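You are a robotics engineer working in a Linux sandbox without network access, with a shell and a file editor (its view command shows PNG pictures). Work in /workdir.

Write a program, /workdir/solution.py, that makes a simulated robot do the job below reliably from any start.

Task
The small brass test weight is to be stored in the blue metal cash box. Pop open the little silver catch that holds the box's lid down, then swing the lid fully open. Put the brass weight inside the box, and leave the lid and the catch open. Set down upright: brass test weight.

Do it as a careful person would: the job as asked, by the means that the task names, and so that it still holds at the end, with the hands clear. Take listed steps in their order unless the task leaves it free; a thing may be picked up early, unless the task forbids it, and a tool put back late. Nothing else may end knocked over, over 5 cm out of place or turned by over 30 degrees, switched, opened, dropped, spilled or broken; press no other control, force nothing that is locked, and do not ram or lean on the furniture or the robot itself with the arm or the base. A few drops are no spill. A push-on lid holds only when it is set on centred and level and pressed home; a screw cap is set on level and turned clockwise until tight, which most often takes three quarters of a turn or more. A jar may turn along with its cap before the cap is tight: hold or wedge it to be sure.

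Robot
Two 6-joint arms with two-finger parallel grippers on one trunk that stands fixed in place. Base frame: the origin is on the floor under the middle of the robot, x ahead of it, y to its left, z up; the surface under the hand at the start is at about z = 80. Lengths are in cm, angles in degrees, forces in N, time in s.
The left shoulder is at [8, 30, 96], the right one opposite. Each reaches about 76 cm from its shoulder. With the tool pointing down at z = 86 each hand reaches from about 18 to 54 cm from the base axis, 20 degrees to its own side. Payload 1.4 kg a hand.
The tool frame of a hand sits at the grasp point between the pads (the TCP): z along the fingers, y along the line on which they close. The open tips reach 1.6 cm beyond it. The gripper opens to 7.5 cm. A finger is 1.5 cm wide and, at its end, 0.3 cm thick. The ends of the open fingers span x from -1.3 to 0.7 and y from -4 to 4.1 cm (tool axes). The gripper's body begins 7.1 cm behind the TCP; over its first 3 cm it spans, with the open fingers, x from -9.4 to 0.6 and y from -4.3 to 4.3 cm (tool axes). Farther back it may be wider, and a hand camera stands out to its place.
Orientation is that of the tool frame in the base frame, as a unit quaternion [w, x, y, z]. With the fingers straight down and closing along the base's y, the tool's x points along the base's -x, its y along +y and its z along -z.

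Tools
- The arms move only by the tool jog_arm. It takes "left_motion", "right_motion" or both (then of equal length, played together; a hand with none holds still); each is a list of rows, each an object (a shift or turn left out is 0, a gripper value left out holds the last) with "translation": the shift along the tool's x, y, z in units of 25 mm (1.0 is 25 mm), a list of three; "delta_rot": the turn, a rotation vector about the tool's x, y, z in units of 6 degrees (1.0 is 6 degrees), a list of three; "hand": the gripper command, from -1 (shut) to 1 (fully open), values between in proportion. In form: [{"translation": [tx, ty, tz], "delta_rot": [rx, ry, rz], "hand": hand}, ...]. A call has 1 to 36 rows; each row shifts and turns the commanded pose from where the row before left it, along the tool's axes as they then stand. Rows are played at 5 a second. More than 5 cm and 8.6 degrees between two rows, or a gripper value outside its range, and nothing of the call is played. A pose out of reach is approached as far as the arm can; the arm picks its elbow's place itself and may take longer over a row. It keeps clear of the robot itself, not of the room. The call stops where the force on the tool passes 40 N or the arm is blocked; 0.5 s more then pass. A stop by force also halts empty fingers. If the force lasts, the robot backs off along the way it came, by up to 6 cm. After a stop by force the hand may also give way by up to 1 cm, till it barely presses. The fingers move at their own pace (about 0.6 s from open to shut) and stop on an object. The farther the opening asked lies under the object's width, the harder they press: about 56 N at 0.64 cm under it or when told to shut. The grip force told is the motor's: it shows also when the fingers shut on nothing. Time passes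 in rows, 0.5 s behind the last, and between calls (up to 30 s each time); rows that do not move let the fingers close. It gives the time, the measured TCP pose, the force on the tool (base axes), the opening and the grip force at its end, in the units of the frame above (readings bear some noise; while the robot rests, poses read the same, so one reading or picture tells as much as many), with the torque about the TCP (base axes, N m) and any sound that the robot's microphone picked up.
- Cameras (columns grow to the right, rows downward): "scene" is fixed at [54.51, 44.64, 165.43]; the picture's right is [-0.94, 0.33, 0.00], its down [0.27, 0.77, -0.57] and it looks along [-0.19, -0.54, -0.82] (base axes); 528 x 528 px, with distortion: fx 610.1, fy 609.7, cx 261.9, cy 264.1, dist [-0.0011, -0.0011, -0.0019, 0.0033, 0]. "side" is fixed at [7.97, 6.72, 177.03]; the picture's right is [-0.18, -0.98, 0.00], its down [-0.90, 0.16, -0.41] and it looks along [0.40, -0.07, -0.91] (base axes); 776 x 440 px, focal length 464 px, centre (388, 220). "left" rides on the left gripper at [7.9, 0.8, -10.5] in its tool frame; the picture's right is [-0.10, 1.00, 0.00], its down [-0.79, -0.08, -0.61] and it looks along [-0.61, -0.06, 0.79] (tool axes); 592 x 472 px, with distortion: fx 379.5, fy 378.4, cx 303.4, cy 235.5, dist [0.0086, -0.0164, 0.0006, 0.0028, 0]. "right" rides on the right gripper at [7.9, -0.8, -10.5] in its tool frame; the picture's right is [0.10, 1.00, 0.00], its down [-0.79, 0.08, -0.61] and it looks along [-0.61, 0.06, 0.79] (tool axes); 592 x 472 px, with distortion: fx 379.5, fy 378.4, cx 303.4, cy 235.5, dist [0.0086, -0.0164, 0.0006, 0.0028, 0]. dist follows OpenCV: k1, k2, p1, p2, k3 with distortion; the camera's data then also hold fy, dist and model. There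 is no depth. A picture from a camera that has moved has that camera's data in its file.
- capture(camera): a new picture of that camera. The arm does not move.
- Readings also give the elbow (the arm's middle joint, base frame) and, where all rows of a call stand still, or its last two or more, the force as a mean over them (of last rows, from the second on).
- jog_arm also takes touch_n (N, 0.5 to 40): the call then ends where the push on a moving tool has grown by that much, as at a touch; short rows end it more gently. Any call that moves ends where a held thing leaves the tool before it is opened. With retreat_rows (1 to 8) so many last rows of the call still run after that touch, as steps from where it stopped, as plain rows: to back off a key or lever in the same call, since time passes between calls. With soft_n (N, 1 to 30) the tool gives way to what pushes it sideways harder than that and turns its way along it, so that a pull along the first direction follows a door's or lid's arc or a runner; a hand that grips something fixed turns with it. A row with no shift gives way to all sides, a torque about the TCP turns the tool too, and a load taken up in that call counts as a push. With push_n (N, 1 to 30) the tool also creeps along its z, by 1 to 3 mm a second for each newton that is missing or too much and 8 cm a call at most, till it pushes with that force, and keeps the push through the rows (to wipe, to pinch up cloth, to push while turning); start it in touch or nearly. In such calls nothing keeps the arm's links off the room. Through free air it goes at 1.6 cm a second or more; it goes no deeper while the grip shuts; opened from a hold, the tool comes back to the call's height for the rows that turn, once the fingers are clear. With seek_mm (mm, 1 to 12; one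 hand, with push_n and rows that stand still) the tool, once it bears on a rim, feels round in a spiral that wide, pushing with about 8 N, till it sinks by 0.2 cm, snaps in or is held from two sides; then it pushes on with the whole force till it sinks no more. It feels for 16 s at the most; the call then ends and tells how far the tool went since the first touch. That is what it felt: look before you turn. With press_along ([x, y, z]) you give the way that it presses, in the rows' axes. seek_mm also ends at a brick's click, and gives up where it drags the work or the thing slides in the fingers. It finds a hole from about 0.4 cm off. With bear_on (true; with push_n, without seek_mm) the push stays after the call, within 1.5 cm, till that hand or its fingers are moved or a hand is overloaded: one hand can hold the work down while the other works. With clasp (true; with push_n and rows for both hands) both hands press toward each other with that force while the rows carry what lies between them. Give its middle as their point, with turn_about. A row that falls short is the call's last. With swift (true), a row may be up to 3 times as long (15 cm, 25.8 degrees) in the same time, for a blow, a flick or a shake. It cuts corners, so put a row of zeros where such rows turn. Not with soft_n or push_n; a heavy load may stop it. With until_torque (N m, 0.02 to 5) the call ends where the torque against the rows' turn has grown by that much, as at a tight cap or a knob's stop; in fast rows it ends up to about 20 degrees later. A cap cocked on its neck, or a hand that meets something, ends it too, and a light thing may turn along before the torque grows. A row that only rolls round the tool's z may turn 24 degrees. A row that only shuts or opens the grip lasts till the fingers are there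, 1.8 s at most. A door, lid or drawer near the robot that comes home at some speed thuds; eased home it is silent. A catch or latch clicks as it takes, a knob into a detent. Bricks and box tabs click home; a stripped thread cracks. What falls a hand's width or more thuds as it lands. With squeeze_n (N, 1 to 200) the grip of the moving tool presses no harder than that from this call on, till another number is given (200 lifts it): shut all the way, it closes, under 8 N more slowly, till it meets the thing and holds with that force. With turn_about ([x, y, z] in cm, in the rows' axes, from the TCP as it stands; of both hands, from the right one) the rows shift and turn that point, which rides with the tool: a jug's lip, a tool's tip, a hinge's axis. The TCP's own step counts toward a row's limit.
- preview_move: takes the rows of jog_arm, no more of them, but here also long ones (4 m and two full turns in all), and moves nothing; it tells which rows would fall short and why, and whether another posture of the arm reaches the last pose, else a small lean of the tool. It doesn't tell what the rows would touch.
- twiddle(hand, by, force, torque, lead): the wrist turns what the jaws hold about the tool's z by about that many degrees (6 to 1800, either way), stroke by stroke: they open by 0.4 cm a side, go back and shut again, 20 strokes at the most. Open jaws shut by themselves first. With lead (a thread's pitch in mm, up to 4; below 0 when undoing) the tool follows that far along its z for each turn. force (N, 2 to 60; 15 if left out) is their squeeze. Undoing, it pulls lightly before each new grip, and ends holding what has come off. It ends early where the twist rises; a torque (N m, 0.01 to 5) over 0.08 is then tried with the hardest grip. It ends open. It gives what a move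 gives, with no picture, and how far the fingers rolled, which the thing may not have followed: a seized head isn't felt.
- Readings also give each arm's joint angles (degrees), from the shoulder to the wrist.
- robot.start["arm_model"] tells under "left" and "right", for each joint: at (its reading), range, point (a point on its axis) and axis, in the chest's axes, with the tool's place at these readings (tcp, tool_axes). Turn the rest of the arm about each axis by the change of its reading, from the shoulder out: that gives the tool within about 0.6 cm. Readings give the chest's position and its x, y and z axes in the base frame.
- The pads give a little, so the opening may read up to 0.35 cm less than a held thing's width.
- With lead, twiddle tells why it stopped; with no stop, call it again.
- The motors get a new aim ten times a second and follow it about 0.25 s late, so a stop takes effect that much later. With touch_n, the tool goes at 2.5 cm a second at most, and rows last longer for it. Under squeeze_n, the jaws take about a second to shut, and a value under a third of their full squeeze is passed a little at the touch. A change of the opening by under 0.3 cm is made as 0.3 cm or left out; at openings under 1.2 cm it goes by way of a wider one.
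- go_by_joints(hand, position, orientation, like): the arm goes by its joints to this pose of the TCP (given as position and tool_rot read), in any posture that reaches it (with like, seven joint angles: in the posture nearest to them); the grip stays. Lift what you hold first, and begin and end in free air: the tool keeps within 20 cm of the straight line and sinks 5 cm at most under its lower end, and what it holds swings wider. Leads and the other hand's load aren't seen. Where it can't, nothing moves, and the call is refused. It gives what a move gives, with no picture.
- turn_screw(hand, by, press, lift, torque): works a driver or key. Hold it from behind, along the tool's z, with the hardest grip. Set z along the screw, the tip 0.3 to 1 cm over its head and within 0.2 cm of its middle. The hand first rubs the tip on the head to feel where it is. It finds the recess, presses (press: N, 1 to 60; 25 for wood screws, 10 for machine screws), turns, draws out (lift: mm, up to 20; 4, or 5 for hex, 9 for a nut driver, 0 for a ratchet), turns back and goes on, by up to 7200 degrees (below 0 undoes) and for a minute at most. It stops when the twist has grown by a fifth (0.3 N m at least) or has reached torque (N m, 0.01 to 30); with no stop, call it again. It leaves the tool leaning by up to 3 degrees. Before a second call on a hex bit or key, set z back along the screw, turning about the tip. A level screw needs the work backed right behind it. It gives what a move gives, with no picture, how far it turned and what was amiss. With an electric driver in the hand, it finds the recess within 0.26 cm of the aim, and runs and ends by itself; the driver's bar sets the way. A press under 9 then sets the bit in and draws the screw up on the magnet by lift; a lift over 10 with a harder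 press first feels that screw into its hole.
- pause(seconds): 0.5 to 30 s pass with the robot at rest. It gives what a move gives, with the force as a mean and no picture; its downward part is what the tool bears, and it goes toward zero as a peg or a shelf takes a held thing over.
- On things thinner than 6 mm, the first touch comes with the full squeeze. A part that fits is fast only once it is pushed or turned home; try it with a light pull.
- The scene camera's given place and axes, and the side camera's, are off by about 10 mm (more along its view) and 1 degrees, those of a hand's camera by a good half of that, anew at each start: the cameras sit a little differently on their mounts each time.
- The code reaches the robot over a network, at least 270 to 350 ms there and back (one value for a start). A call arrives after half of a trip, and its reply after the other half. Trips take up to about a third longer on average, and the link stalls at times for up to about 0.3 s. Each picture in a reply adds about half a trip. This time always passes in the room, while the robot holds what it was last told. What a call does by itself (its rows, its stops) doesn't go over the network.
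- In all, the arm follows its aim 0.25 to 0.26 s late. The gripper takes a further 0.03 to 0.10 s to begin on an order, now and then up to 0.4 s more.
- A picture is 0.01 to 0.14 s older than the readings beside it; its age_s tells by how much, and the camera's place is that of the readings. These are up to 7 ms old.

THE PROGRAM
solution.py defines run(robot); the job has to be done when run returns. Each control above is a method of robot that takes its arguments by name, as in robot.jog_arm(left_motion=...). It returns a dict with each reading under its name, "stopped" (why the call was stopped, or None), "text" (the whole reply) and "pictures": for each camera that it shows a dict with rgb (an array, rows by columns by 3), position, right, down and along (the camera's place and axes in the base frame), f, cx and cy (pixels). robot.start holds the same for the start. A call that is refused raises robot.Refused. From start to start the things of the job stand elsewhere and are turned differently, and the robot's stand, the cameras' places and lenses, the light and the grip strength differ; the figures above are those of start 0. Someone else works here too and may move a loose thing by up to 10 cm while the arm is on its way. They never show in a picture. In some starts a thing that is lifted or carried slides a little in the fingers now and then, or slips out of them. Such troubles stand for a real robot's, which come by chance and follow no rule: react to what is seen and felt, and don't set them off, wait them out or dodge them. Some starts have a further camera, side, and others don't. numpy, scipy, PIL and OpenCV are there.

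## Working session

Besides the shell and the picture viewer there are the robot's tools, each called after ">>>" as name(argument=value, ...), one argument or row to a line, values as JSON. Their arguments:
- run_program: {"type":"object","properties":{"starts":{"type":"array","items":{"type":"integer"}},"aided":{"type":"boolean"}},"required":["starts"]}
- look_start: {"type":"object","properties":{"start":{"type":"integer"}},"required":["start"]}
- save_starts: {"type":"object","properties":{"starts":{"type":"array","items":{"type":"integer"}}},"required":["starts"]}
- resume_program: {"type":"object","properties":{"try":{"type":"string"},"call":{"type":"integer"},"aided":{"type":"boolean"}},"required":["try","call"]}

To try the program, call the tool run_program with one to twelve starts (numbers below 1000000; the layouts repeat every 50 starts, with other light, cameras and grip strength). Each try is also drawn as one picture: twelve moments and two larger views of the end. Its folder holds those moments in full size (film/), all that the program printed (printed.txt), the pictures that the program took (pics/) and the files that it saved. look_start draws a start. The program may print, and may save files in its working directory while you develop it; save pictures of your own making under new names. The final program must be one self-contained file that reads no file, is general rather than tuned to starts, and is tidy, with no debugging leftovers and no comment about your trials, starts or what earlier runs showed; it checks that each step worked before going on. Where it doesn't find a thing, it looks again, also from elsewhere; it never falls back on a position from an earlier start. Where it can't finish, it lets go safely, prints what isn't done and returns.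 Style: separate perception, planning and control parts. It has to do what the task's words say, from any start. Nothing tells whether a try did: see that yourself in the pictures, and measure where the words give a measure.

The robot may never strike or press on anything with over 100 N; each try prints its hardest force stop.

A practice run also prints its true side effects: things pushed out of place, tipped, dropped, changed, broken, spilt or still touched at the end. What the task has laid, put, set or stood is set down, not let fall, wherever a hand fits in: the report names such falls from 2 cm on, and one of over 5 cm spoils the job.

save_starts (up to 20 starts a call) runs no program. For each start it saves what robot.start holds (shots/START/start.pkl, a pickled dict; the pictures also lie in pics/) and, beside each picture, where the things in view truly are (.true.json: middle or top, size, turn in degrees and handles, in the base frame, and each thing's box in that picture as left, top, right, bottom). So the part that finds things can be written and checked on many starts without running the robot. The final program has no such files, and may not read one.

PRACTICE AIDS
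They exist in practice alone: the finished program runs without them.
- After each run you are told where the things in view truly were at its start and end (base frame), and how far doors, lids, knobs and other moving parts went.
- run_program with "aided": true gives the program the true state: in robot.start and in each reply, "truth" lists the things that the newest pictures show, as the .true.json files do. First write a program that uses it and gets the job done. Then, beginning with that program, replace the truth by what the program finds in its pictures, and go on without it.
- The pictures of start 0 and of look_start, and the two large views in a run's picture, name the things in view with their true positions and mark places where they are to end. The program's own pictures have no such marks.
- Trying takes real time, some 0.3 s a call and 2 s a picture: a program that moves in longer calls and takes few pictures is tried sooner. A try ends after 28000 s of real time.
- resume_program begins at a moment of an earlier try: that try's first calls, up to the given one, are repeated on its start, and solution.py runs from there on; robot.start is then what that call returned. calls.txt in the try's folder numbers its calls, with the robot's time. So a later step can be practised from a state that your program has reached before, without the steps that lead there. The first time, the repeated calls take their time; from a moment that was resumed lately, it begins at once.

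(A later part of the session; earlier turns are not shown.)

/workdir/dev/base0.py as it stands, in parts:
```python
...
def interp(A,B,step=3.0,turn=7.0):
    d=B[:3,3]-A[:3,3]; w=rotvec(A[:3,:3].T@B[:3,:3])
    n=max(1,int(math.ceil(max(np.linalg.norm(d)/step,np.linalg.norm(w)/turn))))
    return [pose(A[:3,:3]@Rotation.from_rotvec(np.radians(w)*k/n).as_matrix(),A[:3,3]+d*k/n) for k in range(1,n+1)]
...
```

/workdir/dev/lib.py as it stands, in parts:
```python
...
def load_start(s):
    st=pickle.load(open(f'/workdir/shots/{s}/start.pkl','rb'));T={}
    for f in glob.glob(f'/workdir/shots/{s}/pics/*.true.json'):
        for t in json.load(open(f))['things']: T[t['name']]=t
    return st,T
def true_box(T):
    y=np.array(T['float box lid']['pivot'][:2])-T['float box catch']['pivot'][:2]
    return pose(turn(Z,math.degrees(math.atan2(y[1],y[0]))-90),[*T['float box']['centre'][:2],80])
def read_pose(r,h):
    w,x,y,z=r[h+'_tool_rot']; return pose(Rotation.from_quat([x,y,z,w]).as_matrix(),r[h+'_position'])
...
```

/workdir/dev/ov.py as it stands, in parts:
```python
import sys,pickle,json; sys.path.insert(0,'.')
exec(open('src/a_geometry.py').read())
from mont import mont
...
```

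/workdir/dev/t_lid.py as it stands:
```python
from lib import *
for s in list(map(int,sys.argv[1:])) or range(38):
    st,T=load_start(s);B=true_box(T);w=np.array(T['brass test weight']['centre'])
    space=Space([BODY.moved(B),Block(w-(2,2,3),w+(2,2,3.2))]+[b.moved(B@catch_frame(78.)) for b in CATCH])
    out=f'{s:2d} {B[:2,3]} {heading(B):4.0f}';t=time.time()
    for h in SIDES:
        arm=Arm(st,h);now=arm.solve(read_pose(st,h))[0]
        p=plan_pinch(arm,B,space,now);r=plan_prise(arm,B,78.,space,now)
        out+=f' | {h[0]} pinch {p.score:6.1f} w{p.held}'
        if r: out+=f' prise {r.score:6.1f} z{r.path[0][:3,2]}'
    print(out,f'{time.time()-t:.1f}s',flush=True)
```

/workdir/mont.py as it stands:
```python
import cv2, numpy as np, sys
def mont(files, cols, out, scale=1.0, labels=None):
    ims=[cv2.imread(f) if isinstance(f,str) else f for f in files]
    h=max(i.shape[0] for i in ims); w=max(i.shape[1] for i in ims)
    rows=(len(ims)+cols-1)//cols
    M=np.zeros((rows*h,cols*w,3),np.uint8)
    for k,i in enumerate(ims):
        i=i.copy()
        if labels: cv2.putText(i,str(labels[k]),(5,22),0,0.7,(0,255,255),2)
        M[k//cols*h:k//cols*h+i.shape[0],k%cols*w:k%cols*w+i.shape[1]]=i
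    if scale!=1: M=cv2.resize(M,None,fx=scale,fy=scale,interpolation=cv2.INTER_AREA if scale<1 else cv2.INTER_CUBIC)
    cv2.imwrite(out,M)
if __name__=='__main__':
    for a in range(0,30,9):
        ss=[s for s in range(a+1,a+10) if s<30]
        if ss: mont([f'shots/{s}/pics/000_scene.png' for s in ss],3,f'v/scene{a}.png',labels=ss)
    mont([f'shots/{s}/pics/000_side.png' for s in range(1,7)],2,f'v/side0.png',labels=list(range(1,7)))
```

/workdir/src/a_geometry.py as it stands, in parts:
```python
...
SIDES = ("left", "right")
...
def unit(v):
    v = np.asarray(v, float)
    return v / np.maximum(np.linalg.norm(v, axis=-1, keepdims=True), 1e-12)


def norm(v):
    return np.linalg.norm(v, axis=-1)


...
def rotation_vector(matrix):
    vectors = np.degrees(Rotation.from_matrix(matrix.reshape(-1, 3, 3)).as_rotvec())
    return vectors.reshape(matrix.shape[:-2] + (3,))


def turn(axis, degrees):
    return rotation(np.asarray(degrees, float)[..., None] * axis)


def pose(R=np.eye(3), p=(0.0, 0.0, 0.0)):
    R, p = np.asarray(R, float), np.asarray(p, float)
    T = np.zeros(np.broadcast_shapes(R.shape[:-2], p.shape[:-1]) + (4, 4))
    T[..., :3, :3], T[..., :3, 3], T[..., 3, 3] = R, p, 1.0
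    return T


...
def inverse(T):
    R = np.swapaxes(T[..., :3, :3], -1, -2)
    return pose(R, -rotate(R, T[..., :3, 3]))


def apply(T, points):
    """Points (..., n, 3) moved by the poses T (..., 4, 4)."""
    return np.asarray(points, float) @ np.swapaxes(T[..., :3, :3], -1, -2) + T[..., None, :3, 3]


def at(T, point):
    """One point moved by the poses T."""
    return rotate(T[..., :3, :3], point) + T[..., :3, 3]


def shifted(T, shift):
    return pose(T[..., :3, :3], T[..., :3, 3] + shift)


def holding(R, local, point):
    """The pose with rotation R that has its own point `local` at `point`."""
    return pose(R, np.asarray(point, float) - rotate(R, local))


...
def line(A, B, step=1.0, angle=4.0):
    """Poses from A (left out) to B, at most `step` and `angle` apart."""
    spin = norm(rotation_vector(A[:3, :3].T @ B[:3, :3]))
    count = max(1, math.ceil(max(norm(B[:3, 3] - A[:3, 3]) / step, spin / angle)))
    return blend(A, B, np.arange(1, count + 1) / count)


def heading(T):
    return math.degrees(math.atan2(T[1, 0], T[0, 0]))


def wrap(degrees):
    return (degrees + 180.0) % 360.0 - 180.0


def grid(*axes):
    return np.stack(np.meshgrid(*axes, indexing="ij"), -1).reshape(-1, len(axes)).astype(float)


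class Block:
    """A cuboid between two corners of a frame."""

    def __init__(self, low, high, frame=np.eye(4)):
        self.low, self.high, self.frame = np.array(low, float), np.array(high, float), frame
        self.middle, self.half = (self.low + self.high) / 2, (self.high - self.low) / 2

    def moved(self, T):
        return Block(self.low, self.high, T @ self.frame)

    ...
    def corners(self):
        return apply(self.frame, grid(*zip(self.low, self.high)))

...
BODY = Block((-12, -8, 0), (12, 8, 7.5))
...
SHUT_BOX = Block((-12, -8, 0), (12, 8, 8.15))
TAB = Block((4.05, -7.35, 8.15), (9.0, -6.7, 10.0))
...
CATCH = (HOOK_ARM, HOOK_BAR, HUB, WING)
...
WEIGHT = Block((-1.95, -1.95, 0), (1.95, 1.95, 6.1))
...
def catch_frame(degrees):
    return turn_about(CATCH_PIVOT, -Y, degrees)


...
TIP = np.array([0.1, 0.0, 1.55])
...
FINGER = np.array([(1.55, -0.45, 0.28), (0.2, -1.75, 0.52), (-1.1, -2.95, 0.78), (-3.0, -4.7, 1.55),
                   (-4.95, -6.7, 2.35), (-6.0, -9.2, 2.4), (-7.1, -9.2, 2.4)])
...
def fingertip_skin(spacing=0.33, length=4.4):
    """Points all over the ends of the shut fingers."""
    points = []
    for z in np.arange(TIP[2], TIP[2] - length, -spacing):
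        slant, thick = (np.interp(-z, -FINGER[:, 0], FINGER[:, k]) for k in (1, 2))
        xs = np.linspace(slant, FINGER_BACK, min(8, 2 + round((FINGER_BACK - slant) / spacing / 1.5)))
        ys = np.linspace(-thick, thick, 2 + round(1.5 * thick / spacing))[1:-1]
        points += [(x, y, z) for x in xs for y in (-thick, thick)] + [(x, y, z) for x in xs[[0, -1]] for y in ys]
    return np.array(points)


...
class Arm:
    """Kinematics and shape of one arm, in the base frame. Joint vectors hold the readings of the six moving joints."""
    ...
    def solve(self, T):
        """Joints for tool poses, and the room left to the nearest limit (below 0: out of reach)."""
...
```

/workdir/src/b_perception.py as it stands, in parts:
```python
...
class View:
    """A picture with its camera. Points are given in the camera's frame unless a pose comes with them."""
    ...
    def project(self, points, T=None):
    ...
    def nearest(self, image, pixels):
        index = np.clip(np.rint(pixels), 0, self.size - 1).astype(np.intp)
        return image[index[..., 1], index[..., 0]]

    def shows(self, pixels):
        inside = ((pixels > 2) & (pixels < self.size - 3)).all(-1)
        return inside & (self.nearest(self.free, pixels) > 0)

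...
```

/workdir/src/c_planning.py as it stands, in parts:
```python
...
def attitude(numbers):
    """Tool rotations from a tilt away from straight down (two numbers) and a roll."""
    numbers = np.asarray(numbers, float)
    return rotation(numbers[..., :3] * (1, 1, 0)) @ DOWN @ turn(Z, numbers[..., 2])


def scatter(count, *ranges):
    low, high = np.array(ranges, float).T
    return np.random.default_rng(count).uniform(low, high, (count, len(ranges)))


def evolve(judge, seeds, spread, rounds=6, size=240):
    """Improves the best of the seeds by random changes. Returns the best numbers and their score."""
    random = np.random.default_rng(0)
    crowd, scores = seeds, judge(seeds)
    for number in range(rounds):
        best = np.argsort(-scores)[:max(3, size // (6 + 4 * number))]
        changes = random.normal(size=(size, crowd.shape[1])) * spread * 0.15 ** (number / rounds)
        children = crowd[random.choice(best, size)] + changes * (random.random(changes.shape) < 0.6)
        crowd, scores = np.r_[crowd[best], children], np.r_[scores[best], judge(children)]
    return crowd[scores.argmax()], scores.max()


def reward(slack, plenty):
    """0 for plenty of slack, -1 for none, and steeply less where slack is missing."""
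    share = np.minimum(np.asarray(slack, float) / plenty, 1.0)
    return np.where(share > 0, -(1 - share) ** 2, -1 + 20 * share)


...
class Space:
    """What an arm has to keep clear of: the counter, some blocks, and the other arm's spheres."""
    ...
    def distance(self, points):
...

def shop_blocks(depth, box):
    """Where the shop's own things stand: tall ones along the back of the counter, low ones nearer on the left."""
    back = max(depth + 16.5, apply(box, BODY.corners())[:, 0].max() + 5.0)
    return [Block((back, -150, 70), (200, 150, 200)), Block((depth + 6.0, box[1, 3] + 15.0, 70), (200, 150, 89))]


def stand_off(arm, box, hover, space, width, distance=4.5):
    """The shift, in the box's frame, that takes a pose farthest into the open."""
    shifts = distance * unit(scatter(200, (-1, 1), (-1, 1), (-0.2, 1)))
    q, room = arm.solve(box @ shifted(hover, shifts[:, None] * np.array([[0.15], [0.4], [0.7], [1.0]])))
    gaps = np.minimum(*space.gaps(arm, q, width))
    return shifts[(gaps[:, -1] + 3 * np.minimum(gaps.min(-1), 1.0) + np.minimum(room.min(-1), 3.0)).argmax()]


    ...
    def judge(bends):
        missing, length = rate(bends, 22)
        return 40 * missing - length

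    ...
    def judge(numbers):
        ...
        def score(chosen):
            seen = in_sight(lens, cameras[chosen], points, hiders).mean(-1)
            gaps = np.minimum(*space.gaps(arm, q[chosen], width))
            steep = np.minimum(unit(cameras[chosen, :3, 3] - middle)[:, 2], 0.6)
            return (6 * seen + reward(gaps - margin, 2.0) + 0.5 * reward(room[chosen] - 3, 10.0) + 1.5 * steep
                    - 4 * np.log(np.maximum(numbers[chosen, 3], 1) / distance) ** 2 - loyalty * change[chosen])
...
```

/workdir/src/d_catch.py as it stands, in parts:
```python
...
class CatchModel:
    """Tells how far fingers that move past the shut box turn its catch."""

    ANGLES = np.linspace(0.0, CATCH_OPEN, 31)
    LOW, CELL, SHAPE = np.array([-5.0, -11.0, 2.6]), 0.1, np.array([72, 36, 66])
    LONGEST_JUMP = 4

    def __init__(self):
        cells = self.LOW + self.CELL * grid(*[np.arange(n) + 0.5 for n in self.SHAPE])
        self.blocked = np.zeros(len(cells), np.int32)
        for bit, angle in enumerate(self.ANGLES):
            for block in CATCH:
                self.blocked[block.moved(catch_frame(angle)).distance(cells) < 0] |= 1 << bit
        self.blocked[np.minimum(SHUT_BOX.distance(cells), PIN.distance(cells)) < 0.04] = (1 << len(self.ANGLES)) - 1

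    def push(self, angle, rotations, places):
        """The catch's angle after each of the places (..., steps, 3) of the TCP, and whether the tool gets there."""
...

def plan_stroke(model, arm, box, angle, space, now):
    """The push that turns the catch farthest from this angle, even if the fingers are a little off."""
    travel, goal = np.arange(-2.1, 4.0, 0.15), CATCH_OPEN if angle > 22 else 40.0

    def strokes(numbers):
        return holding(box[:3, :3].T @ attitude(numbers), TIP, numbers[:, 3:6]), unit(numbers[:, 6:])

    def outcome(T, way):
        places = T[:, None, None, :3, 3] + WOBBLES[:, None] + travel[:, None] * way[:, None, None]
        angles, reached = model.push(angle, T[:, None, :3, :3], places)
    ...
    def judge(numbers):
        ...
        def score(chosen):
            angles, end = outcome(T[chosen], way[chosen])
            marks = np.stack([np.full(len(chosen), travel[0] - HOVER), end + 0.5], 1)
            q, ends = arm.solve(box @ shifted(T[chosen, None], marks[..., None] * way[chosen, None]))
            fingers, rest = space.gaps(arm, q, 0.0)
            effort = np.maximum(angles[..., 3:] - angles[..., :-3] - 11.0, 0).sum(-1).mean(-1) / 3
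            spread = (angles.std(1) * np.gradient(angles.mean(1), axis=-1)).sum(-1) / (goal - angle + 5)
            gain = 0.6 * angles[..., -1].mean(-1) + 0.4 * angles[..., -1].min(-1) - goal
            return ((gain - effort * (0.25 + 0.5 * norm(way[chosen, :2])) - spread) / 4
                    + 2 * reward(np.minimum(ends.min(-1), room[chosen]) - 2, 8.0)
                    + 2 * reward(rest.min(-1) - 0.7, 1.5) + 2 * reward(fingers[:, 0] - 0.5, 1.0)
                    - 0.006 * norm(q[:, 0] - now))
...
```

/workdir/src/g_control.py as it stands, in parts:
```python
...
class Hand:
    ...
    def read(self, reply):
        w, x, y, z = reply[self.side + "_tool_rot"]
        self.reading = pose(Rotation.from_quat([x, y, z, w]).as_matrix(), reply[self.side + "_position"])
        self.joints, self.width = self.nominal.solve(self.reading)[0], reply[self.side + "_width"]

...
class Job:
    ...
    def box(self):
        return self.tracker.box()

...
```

View /workdir/v/a.png

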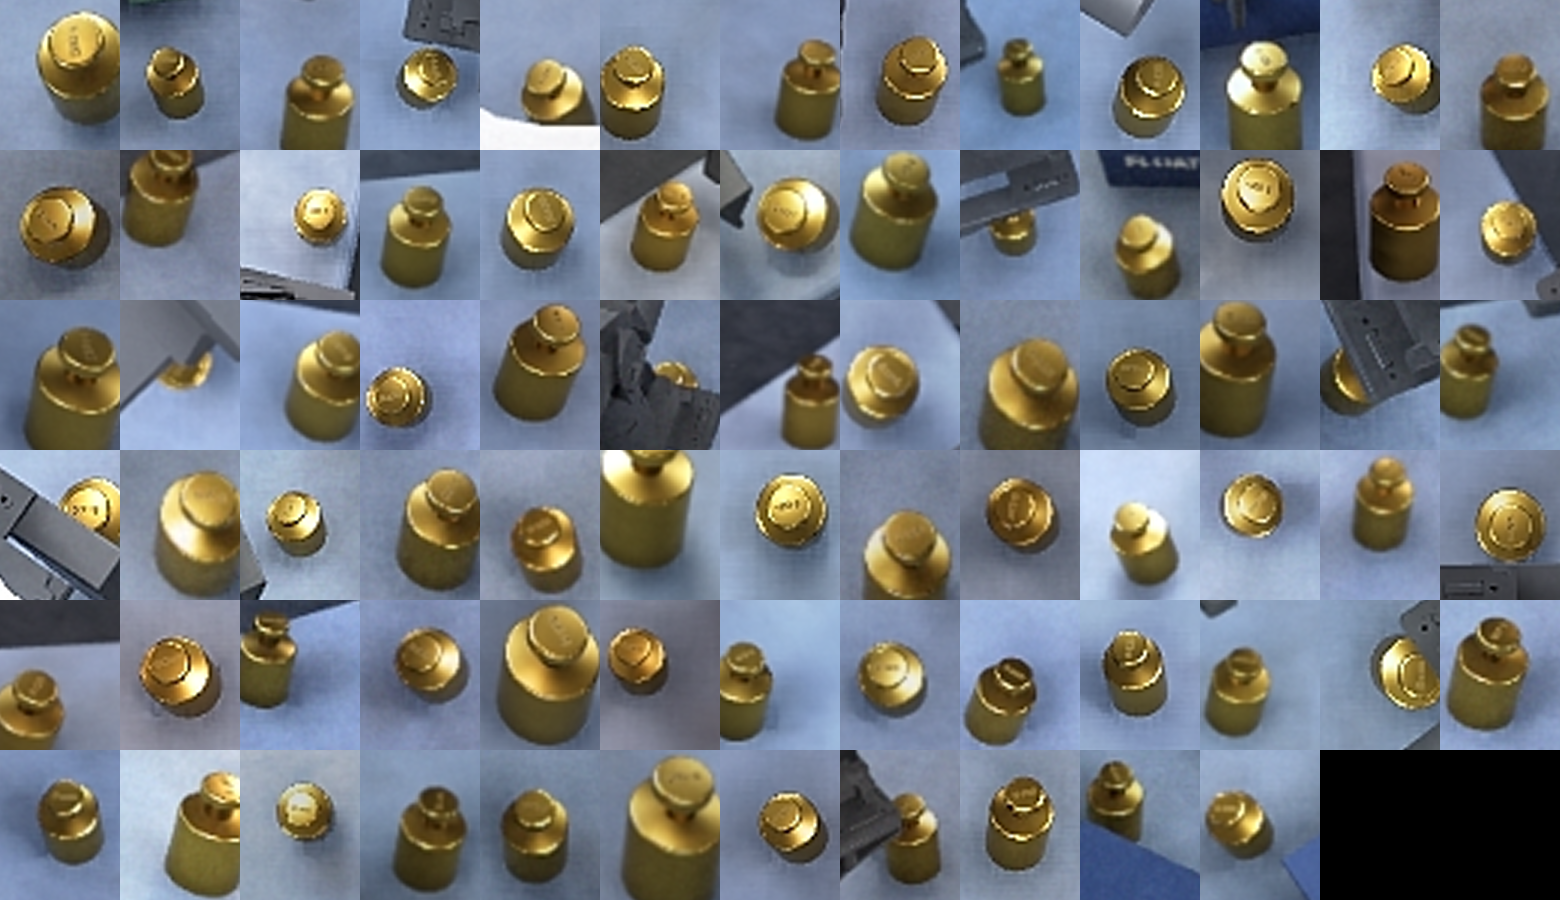

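View /workdir/v/b.png

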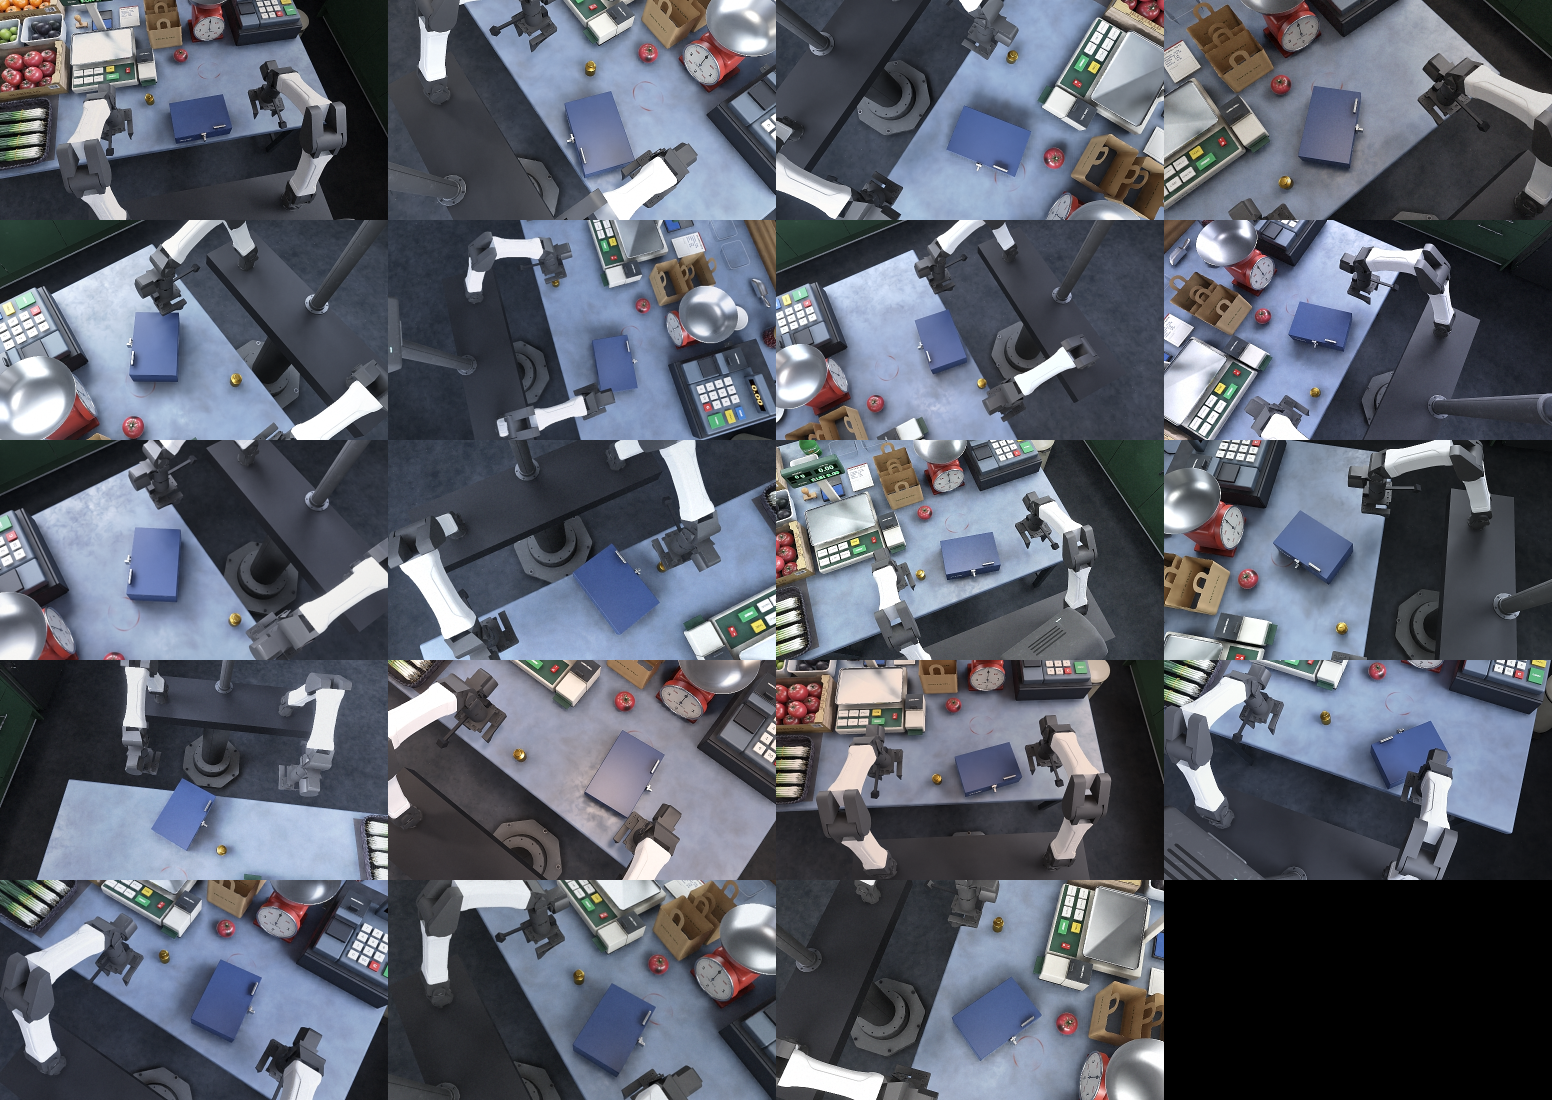

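```bash
cd /workdir && cat > dev/w2.py <<'EOF'
from lib import *
ims=[];L=[]
xs=np.arange(105,15,-.4); ys=np.arange(60,-50,-.4)
P=grid(xs,ys,(80,))
for s in map(int,sys.argv[1:]):
    st,T=load_start(s)
    for n in ('scene','side'):
        v=View(st['pictures'][n],n); u=v.project(P,inverse(v.frame))
        im=(v.nearest(v.rgb[...,::-1],u)*v.shows(u)[:,None]).reshape(len(xs),len(ys),3).copy()
        for x in range(20,105,10): cv2.line(im,(0,int((105-x)/.4)),(8,int((105-x)/.4)),(0,255,255),1)
        ims.append(im);L.append(s)
mont(ims,6,'/workdir/v/a.png',labels=L)
EOF
python3 dev/w2.py 4 5 6 12 18 22 24 29 33 36 10 27
```

```text
(no output)
```

View /workdir/v/a.png

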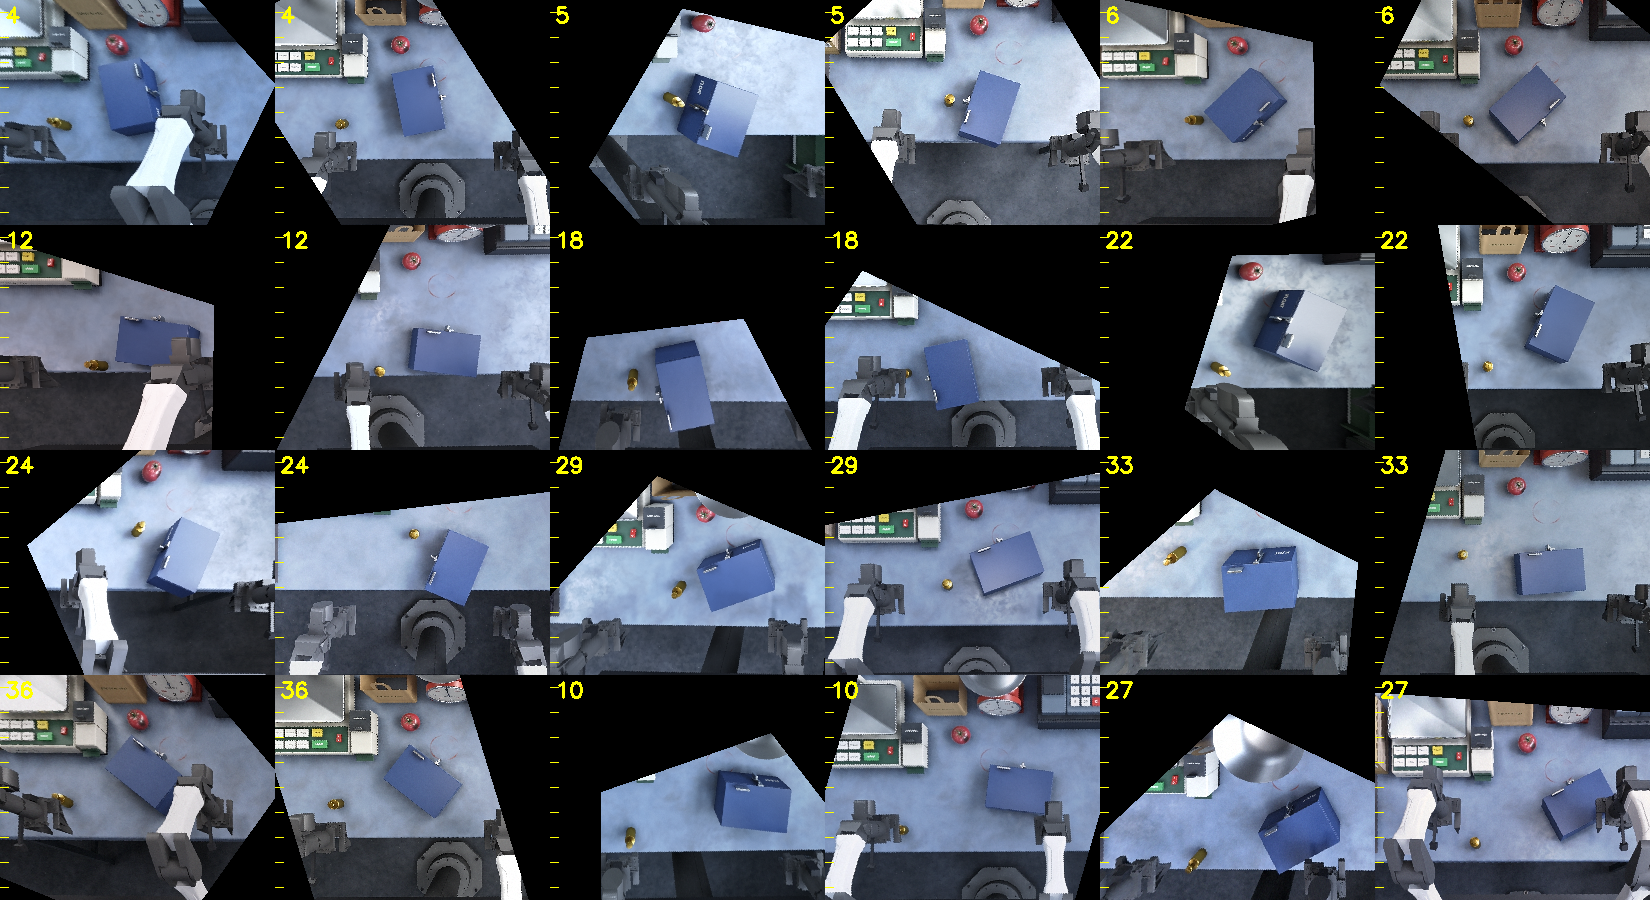

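```bash
cd /workdir && python3 - <<'EOF'
import re
p='src/a_geometry.py'; s=open(p).read()
s=s.replace('''    """Points all over the ends of the shut fingers."""
    points = []
    for z in np.arange(TIP[2], TIP[2] - length, -spacing):
        slant, thick = (np.interp(-z, -FINGER[:, 0], FINGER[:, k]) for k in (1, 2))
''','''    """Points all over the ends of the shut fingers, with a small allowance."""
    points = []
    for z in np.arange(TIP[2], TIP[2] - length, -spacing):
        slant, thick = (np.interp(-z, -FINGER[:, 0], FINGER[:, k]) + more for k, more in ((1, -0.2), (2, 0.08)))
''')
s=s.replace('''class Block:
    """A cuboid''','''def scatter(count, *ranges):
    low, high = np.array(ranges, float).T
    return np.random.default_rng(count).uniform(low, high, (count, len(ranges)))


def evolve(judge, seeds, spread, rounds=6, size=240):
    """Improves the best of the seeds by random changes. Returns the best numbers and their score."""
    random = np.random.default_rng(0)
    crowd, scores = seeds, judge(seeds)
    for number in range(rounds):
        best = np.argsort(-scores)[:max(3, size // (6 + 4 * number))]
        changes = random.normal(size=(size, crowd.shape[1])) * spread * 0.15 ** (number / rounds)
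        children = crowd[random.choice(best, size)] + changes * (random.random(changes.shape) < 0.6)
        crowd, scores = np.r_[crowd[best], children], np.r_[scores[best], judge(children)]
    return crowd[scores.argmax()], scores.max()


class Block:
    """A cuboid''')
open(p,'w').write(s)

p='src/c_planning.py'; s=open(p).read()
a=s.index('def scatter('); b=s.index('def reward(')
s=s[:a]+s[b:]
a=s.index('def shop_blocks('); b=s.index('def stand_off(')
s=s[:a]+'''def shop_blocks(edge, box):
    """Room for the shop's own things, behind the counter's edge: low ones first, nearer on the left, then tall ones."""
    behind = apply(box, BODY.corners())[:, 0].max()
    return [Block((edge + 31.0, box[1, 3] + 15.0, 70), (200, 150, 88)),
            Block((max(edge + 40.0, behind + 2.0), -150, 70), (200, 150, 87.5)),
            Block((max(edge + 45.0, behind + 6.0), -150, 70), (200, 150, 200))]


'''+s[b:]
open(p,'w').write(s)

p='src/d_catch.py'; s=open(p).read()
s=s.replace('''        for bit, angle in enumerate(self.ANGLES):
            for block in CATCH:
                self.blocked[block.moved(catch_frame(angle)).distance(cells) < 0] |= 1 << bit
''','''        for bit, angle in enumerate(self.ANGLES):
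            for block, (front, back) in zip(CATCH, self.SURE_HOLD):
                core = (cells[:, 1] > front) & (cells[:, 1] < back)
                self.blocked[core & (block.moved(catch_frame(angle)).distance(cells) < 0)] |= 1 << bit
''')
s=s.replace('''    LONGEST_JUMP = 4
''','''    LONGEST_JUMP = 4
    # Of each part, only this range of y counts: a finger that merely grazes a part slides off it.
    SURE_HOLD = ((-8.7, -8.4), (-8.7, -8.5), (-8.7, -8.4), (-10.2, -8.9))
''')
s=s.replace('''def plan_stroke(model, arm, box, angle, space, now):
    """The push that turns the catch farthest from this angle, even if the fingers are a little off."""''',
'''def plan_stroke(model, arm, box, angle, space, now, failed=()):
    """The push that turns the catch farthest from this angle, even if the fingers are a little off.

    It keeps away from the strokes that have failed.
    """''')
s=s.replace('''            return ((gain - effort * (0.25 + 0.5 * norm(way[chosen, :2])) - spread) / 4
''','''            alike = sum(np.exp(-(norm(rotation_vector(T[chosen, :3, :3] @ other.start[:3, :3].T)) / 30) ** 2)
                        for other in failed)
            return ((gain - effort * (0.25 + 0.5 * norm(way[chosen, :2])) - spread) / 4 - 1.5 * alike
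                    - 8 * np.maximum(way[chosen, 1] - 0.03, 0)
''')
open(p,'w').write(s)
EOF
cat > dev/t_catch.py <<'EOF'
from lib import *
model=CatchModel()
R=np.stack([np.array([0,-1,.0])-unit([0,.5,-1])*(unit([0,.5,-1])@[0,-1,0]),np.zeros(3),unit([0,.5,-1])],1);R[:,0]=unit(R[:,0]);R[:,1]=np.cross(R[:,2],R[:,0])
tips=np.array([[-1.5,-9.26,7.9],[-1.52,-9.25,7.62],[-1.77,-9.26,7.06],[-2.07,-9.28,6.64],[-2.29,-9.34,6.17],[-2.56,-9.34,5.8],[-2.73,-9.33,5.44],[-2.85,-9.34,5.17]])
#print(model.push(37.8,R,tips-R@[0,0,1.55]),'true 37.8 38.4 43.8 50.3 55.9 62.7 67.9 71.6')
for s in map(int,sys.argv[1:]):
    st,T=load_start(s);B=true_box(T);w=T['brass test weight']['centre']
    edge=T['label printer']['centre'][0]-40.6 if 'label printer' in T else 38
    space=Space([SHUT_BOX.moved(B),TAB.moved(B),WEIGHT.moved(pose(p=(w[0],w[1],80)))]+shop_blocks(edge,B))
    out=f'{s:2d} {B[:2,3].round()} {wrap(heading(B)-90):4.0f}'
    for h in SIDES:
        arm=Arm(st,h);now=arm.solve(read_pose(st,h))[0];out+=f' | {h[0]}'
        for a in (0,42,62):
            p=plan_stroke(model,arm,B,a,space,now)
            if p.score<-100: break
            out+=f' [{p.score:5.1f} {p.angle.min():.0f}-{p.angle.max():.0f}]';now=arm.solve(B@p.start)[0]
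    print(out,flush=True)
EOF
(timeout 560 python3 dev/t_catch.py $(seq 0 18) > v/o1.txt & timeout 560 python3 dev/t_catch.py $(seq 19 37) > v/o2.txt; wait); cat v/o1.txt v/o2.txt
```

```text
 0 [45. -3.] -179 | l [ -3.5 35-40] [ -1.1 80-80] [ -0.8 80-80] | r [ -2.0 37-40] [ -1.3 80-80] [ -0.9 80-80]
 1 [54. -3.] -118 | l [ -2.0 40-40] [ -0.7 80-80] [ -0.6 80-80] | r [ -2.4 37-40] [ -0.8 80-80] [ -0.6 80-80]
 2 [ 42. -10.]  162 | l [ -2.9 40-40] [ -1.1 80-80] [ -1.0 80-80] | r [ -2.3 40-40] [ -1.5 80-80] [ -0.7 80-80]
 3 [46. -4.] -174 | l [ -2.6 37-40] [ -1.5 80-80] [ -0.8 80-80] | r [ -2.3 40-40] [ -1.2 80-80] [ -0.8 80-80]
 4 [63.  2.]  -79 | l [ -6.9 19-40] [ -7.3 51-61] [ -4.6 61-67] | r [ -2.9 37-40] [ -1.0 80-80] [ -0.7 80-80]
 5 [61. -4.]   72 | l [ -1.7 40-40] [ -0.9 80-80] [ -0.8 80-80] | r [ -6.9 13-40] [ -8.2 48-59] [ -4.7 61-61]
 6 [62.  0.] -138 | l [ -2.6 37-40] [ -0.9 80-80] [ -0.7 80-80] | r [ -1.9 40-40] [ -1.5 80-80] [ -0.8 80-80]
 7 [ 52. -17.] -127 | l [ -3.4 37-40] [ -1.0 80-80] [ -0.6 80-80] | r [ -1.9 40-40] [ -1.1 80-80] [ -0.7 80-80]
 8 [ 55. -20.]  -34 | l [-53.1 0-0] [-42.7 43-43] [-25.1 61-61] | r [ -1.5 40-40] [ -1.3 80-80] [ -0.7 80-80]
 9 [ 54. -13.]    9 | l [ -7.3 13-35] [ -9.2 43-48] [ -4.7 61-61] | r [ -2.6 40-40] [ -5.4 61-64] [ -4.4 61-67]
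10 [ 59. -18.]   -7 | l [-14.1 0-0] [-42.9 43-43] [-77.0 61-61] | r [ -4.9 16-40] [ -5.4 61-64] [ -4.5 61-67]
11 [59. -8.]  113 | l [ -3.8 40-40] [ -1.1 80-80] [ -0.7 80-80] | r [ -1.5 40-40] [ -1.3 77-80] [ -0.8 80-80]
12 [55. -7.]   -8 | l [ -6.8 16-24] [ -8.5 43-56] [ -4.7 61-61] | r [ -1.9 37-40] [ -5.3 61-64] [ -4.2 61-72]
13 [45.  4.]  -78 | l [ -1.3 40-40] [ -1.0 80-80] [ -0.6 80-80] | r [ -2.7 37-40] [ -1.2 80-80] [ -0.9 80-80]
14 [54. -8.]  104 | l [ -1.4 40-40] [ -1.0 80-80] [ -0.7 80-80] | r [ -1.8 40-40] [ -1.3 80-80] [ -0.7 80-80]
15 [52. -8.] -151 | l [ -1.8 40-40] [ -1.6 80-80] [ -0.7 80-80] | r [ -2.2 40-40] [ -1.1 80-80] [ -0.7 80-80]
16 [ 58. -11.]  -35 | l [-11.7 0-8] [-11.4 43-43] [ -5.8 61-61] | r [ -2.9 40-40] [ -1.5 80-80] [ -0.7 80-80]
17 [ 58. -13.]  147 | l [ -3.4 40-40] [ -1.0 80-80] [ -0.6 80-80] | r [ -3.0 32-40] [ -1.2 80-80] [ -0.6 80-80]
18 [46.  9.]  102 | l [ -1.9 40-40] [ -1.2 80-80] [ -1.1 80-80] | r [ -2.7 40-40] [ -5.2 61-67] [ -4.3 61-80]
19 [58. -9.]   40 | l [ -5.6 37-40] [ -9.1 43-61] [ -4.7 61-61] | r [ -6.1 19-40] [ -6.3 56-59] [ -4.7 61-61]
20 [46. -2.]  170 | l [ -2.2 40-40] [ -1.4 80-80] [ -0.8 80-80] | r [ -2.3 40-40] [ -1.4 80-80] [ -0.8 80-80]
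21 [ 56. -10.]   63 | l [ -1.9 40-40] [ -1.4 77-80] [ -0.9 80-80] | r [ -6.0 16-40] [ -6.0 56-61] [ -4.6 61-67]
22 [ 64. -11.]   66 | l [ -2.8 35-40] [ -4.3 77-80] [ -1.9 77-80] | r [ -7.1 13-32] [ -7.7 51-59] [ -4.7 61-61]
23 [ 48. -16.]   73 | l [ -1.8 37-40] [ -1.3 80-80] [ -0.7 80-80] | r [ -1.7 40-40] [ -1.3 80-80] [ -0.8 80-80]
24 [ 61. -12.]   67 | l [ -1.8 40-40] [ -1.5 80-80] [ -2.2 75-77] | r [ -5.8 19-40] [ -6.0 59-64] [ -4.6 61-67]
25 [ 58. -16.]  -14 | l [-12.6 0-0] [-18.2 43-43] [-29.7 61-61] | r [ -3.5 37-40] [ -5.2 61-67] [ -4.0 64-69]
26 [ 59. -15.]  -84 | l [-11.1 0-0] [ -9.3 43-51] [ -4.8 61-61] | r [ -1.7 40-40] [ -0.9 80-80] [ -0.7 80-80]
27 [ 50. -20.]   28 | l [ -7.6 13-32] [ -9.2 43-53] [ -4.7 61-61] | r [ -2.6 37-40] [ -3.4 69-77] [ -2.7 72-80]
28 [43. -9.] -166 | l [ -2.8 37-40] [ -1.1 80-80] [ -0.6 80-80] | r [ -2.6 35-40] [ -1.1 80-80] [ -0.9 80-80]
29 [ 58. -12.]   20 | l [ -9.9 0-37] [ -9.3 43-48] [ -4.7 61-61] | r [ -7.0 11-40] [ -6.3 56-59] [ -4.7 61-61]
30 [ 50. -23.]   43 | l [ -1.8 40-40] [ -4.2 77-80] [ -1.9 77-80] | r [ -3.3 35-40] [ -2.0 80-80] [ -1.4 77-80]
31 [ 53. -11.]  -19 | l [ -8.0 11-40] [ -9.1 43-53] [ -4.7 61-61] | r [ -1.9 37-40] [ -1.9 80-80] [ -1.3 80-80]
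32 [55. -5.]  -83 | l [ -5.8 19-40] [ -5.2 61-67] [ -4.2 61-69] | r [ -2.7 35-40] [ -1.2 80-80] [ -0.8 80-80]
33 [57. -7.]    4 | l [ -7.2 13-35] [ -9.2 43-51] [ -4.7 61-61] | r [ -5.8 16-40] [ -5.9 59-61] [ -4.7 61-61]
34 [49. -7.]  -63 | l [ -5.6 19-40] [ -6.1 56-61] [ -4.6 61-75] | r [ -1.2 40-40] [ -1.2 80-80] [ -0.7 80-80]
35 [ 53. -12.]  138 | l [ -2.0 40-40] [ -1.4 80-80] [ -0.8 80-80] | r [ -2.3 40-40] [ -1.3 80-80] [ -1.0 80-80]
36 [62. -1.]  -38 | l [-10.4 0-21] [ -9.2 43-51] [ -4.7 61-61] | r [ -3.5 35-40] [ -1.9 80-80] [ -0.8 80-80]
37 [49.  5.] -152 | l [ -2.2 40-40] [ -1.1 80-80] [ -0.7 80-80] | r [ -3.6 35-40] [ -0.9 80-80] [ -1.0 80-80]
```

```bash
cd /workdir && cat > dev/t_mv.py <<'EOF'
from lib import *
model=CatchModel()
for s in map(int,sys.argv[1:]):
    st,T=load_start(s);B0=true_box(T);w=T['brass test weight']['centre']
    edge=T['label printer']['centre'][0]-40.6 if 'label printer' in T else 38
    out=f'{s:2d} {B0[:2,3].round()} {wrap(heading(B0)-90):4.0f} e{edge:.0f}'
    for h,pull,yaw in (('right',4,0),('right',4,-24),('right',4,24),('left',4,24),('right',4,-45),('left',4,45)):
        arm=Arm(st,h);now=arm.solve(read_pose(st,h))[0]
        d=unit((arm.base-B0[:3,3])*(1,1,0))
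        B=shifted(B0@pose(turn(Z,yaw)),pull*d)
        space=Space([SHUT_BOX.moved(B),TAB.moved(B)]+shop_blocks(edge,B))
        p=plan_stroke(model,arm,B,52,space,now)
        turns=attitude(scatter(6000,(-75,75),(-85,45),(-180,180)))
        ok=arm.solve(holding(turns,TIP,at(B,(-3.6,-9,5.3))))[1]>4
        ok&=turns[:,2,2]<-.35
        best=np.max(turns[ok,:,2]@B[:3,1],initial=-1)
        out+=f' |{h[0]}{yaw} [{p.score:5.1f} {p.angle.min():.0f}-{p.angle.max():.0f}] {best:.2f}'
    print(out,flush=True)
EOF
(timeout 560 python3 dev/t_mv.py 9 10 12 19 > v/o1.txt & timeout 560 python3 dev/t_mv.py 25 27 29 33 > v/o2.txt; wait); cat v/o1.txt v/o2.txt; python3 dev/t_lid.py 9 10 12 19 25 27 29 33 16 36 8 31
```

```text
 9 [ 54. -13.]    9 e34 |r0 [ -3.3 75-80] -0.13 |r-24 [ -2.0 80-80] 0.19 |r24 [ -3.6 69-69] -0.05 |l24 [ -4.1 67-77] 0.48 |r-45 [ -1.2 80-80] 0.49 |l45 [ -1.2 80-80] 0.74
10 [ 59. -18.]   -7 e34 |r0 [ -4.6 64-69] -0.06 |r-24 [ -1.3 80-80] 0.34 |r24 [ -5.0 61-67] -0.22 |l24 [ -7.2 53-53] -0.06 |r-45 [ -1.2 80-80] 0.62 |l45 [ -7.0 53-69] 0.37
12 [55. -7.]   -8 e38 |r0 [ -3.2 72-75] 0.15 |r-24 [ -1.1 80-80] 0.50 |r24 [ -5.1 61-67] -0.24 |l24 [ -6.6 53-72] 0.25 |r-45 [ -0.9 80-80] 0.74 |l45 [ -2.4 75-80] 0.58
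19 [58. -9.]   40 e34 |r0 [ -5.2 61-64] -0.08 |r-24 [ -6.3 53-64] -0.30 |r24 [ -4.4 67-69] 0.21 |l24 [ -1.6 77-80] 0.80 |r-45 [ -4.8 64-67] -0.03 |l45 [ -1.2 80-80] 0.92
25 [ 58. -16.]  -14 e34 |r0 [ -3.6 69-72] 0.08 |r-24 [ -1.2 80-80] 0.45 |r24 [ -4.8 64-67] -0.25 |l24 [ -7.2 53-53] -0.06 |r-45 [ -1.0 80-80] 0.72 |l45 [ -6.9 53-67] 0.29
27 [ 50. -20.]   28 e29 |r0 [ -1.8 80-80] 0.13 |r-24 [ -1.8 80-80] 0.07 |r24 [ -1.8 80-80] 0.38 |l24 [ -1.0 80-80] 0.73 |r-45 [ -1.2 80-80] 0.24 |l45 [ -1.0 80-80] 0.92
29 [ 58. -12.]   20 e34 |r0 [ -5.3 61-67] -0.29 |r-24 [ -4.8 64-67] -0.06 |r24 [ -4.5 64-67] 0.04 |l24 [ -3.9 75-80] 0.58 |r-45 [ -2.5 80-80] 0.26 |l45 [ -1.4 80-80] 0.80
33 [57. -7.]    4 e38 |r0 [ -4.9 64-67] -0.13 |r-24 [ -1.6 80-80] 0.25 |r24 [ -5.7 59-64] -0.26 |l24 [ -3.4 75-80] 0.37 |r-45 [ -1.0 80-80] 0.62 |l45 [ -2.1 75-80] 0.67
 9 [ 54.5 -12.7]   99 | l pinch   -0.1 w0.8 prise -186.0 z[-0.94 -0.21 -0.27] | r pinch   -0.4 w5.0 1.7s
10 [ 58.6 -18.1]   83 | l pinch -109.1 w5.0 | r pinch   -0.5 w5.0 prise -205.6 z[ 0.99 -0.17 -0.02] 1.0s
12 [54.6 -6.6]   82 | l pinch   -1.1 w5.0 prise -500.0 z[-0.89 -0.45 -0.09] | r pinch   -1.2 w5.0 prise  -71.2 z[ 1.   -0.07 -0.03] 1.8s
19 [58.  -9.3]  130 | l pinch   -0.1 w0.8 prise   -3.1 z[-0.92  0.26 -0.28] | r pinch   -0.4 w5.0 prise -500.0 z[-0.93 -0.35 -0.13] 2.3s
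25 [ 57.5 -16.1]   76 | l pinch  -88.8 w5.0 | r pinch   -0.6 w5.0 prise  -91.7 z[ 0.99 -0.09 -0.14] 1.4s
27 [ 50.3 -20.1]  118 | l pinch   -0.1 w0.8 prise   -5.1 z[-0.95  0.18 -0.25] | r pinch   -0.3 w5.0 prise  -94.1 z[-0.78 -0.17 -0.61] 2.4s
29 [ 58.3 -12.4]  110 | l pinch   -0.1 w0.8 prise -134.1 z[-0.98 -0.16 -0.13] | r pinch   -0.4 w5.0 1.5s
33 [56.8 -7.1]   94 | l pinch   -0.4 w0.8 prise -500.0 z[-0.94 -0.31 -0.11] | r pinch   -1.2 w5.0 prise -148.1 z[ 0.93 -0.33 -0.16] 1.7s
16 [ 58.5 -11.1]   55 | l pinch  -86.6 w5.0 | r pinch   -2.5 w0.8 prise   -5.9 z[ 0.93  0.11 -0.35] 1.5s
36 [62.4 -0.8]   52 | l pinch  -80.7 w5.0 | r pinch  -20.0 w0.8 prise  -13.8 z[ 0.97  0.1  -0.21] 1.2s
 8 [ 54.8 -19.9]   56 | l pinch -121.2 w5.0 | r pinch   -0.7 w5.0 prise   -9.3 z[ 0.96  0.17 -0.21] 1.8s
31 [ 53.4 -11.4]   71 | l pinch   -5.2 w5.0 | r pinch   -0.6 w5.0 prise  -17.8 z[ 0.97  0.07 -0.21] 1.6s
```

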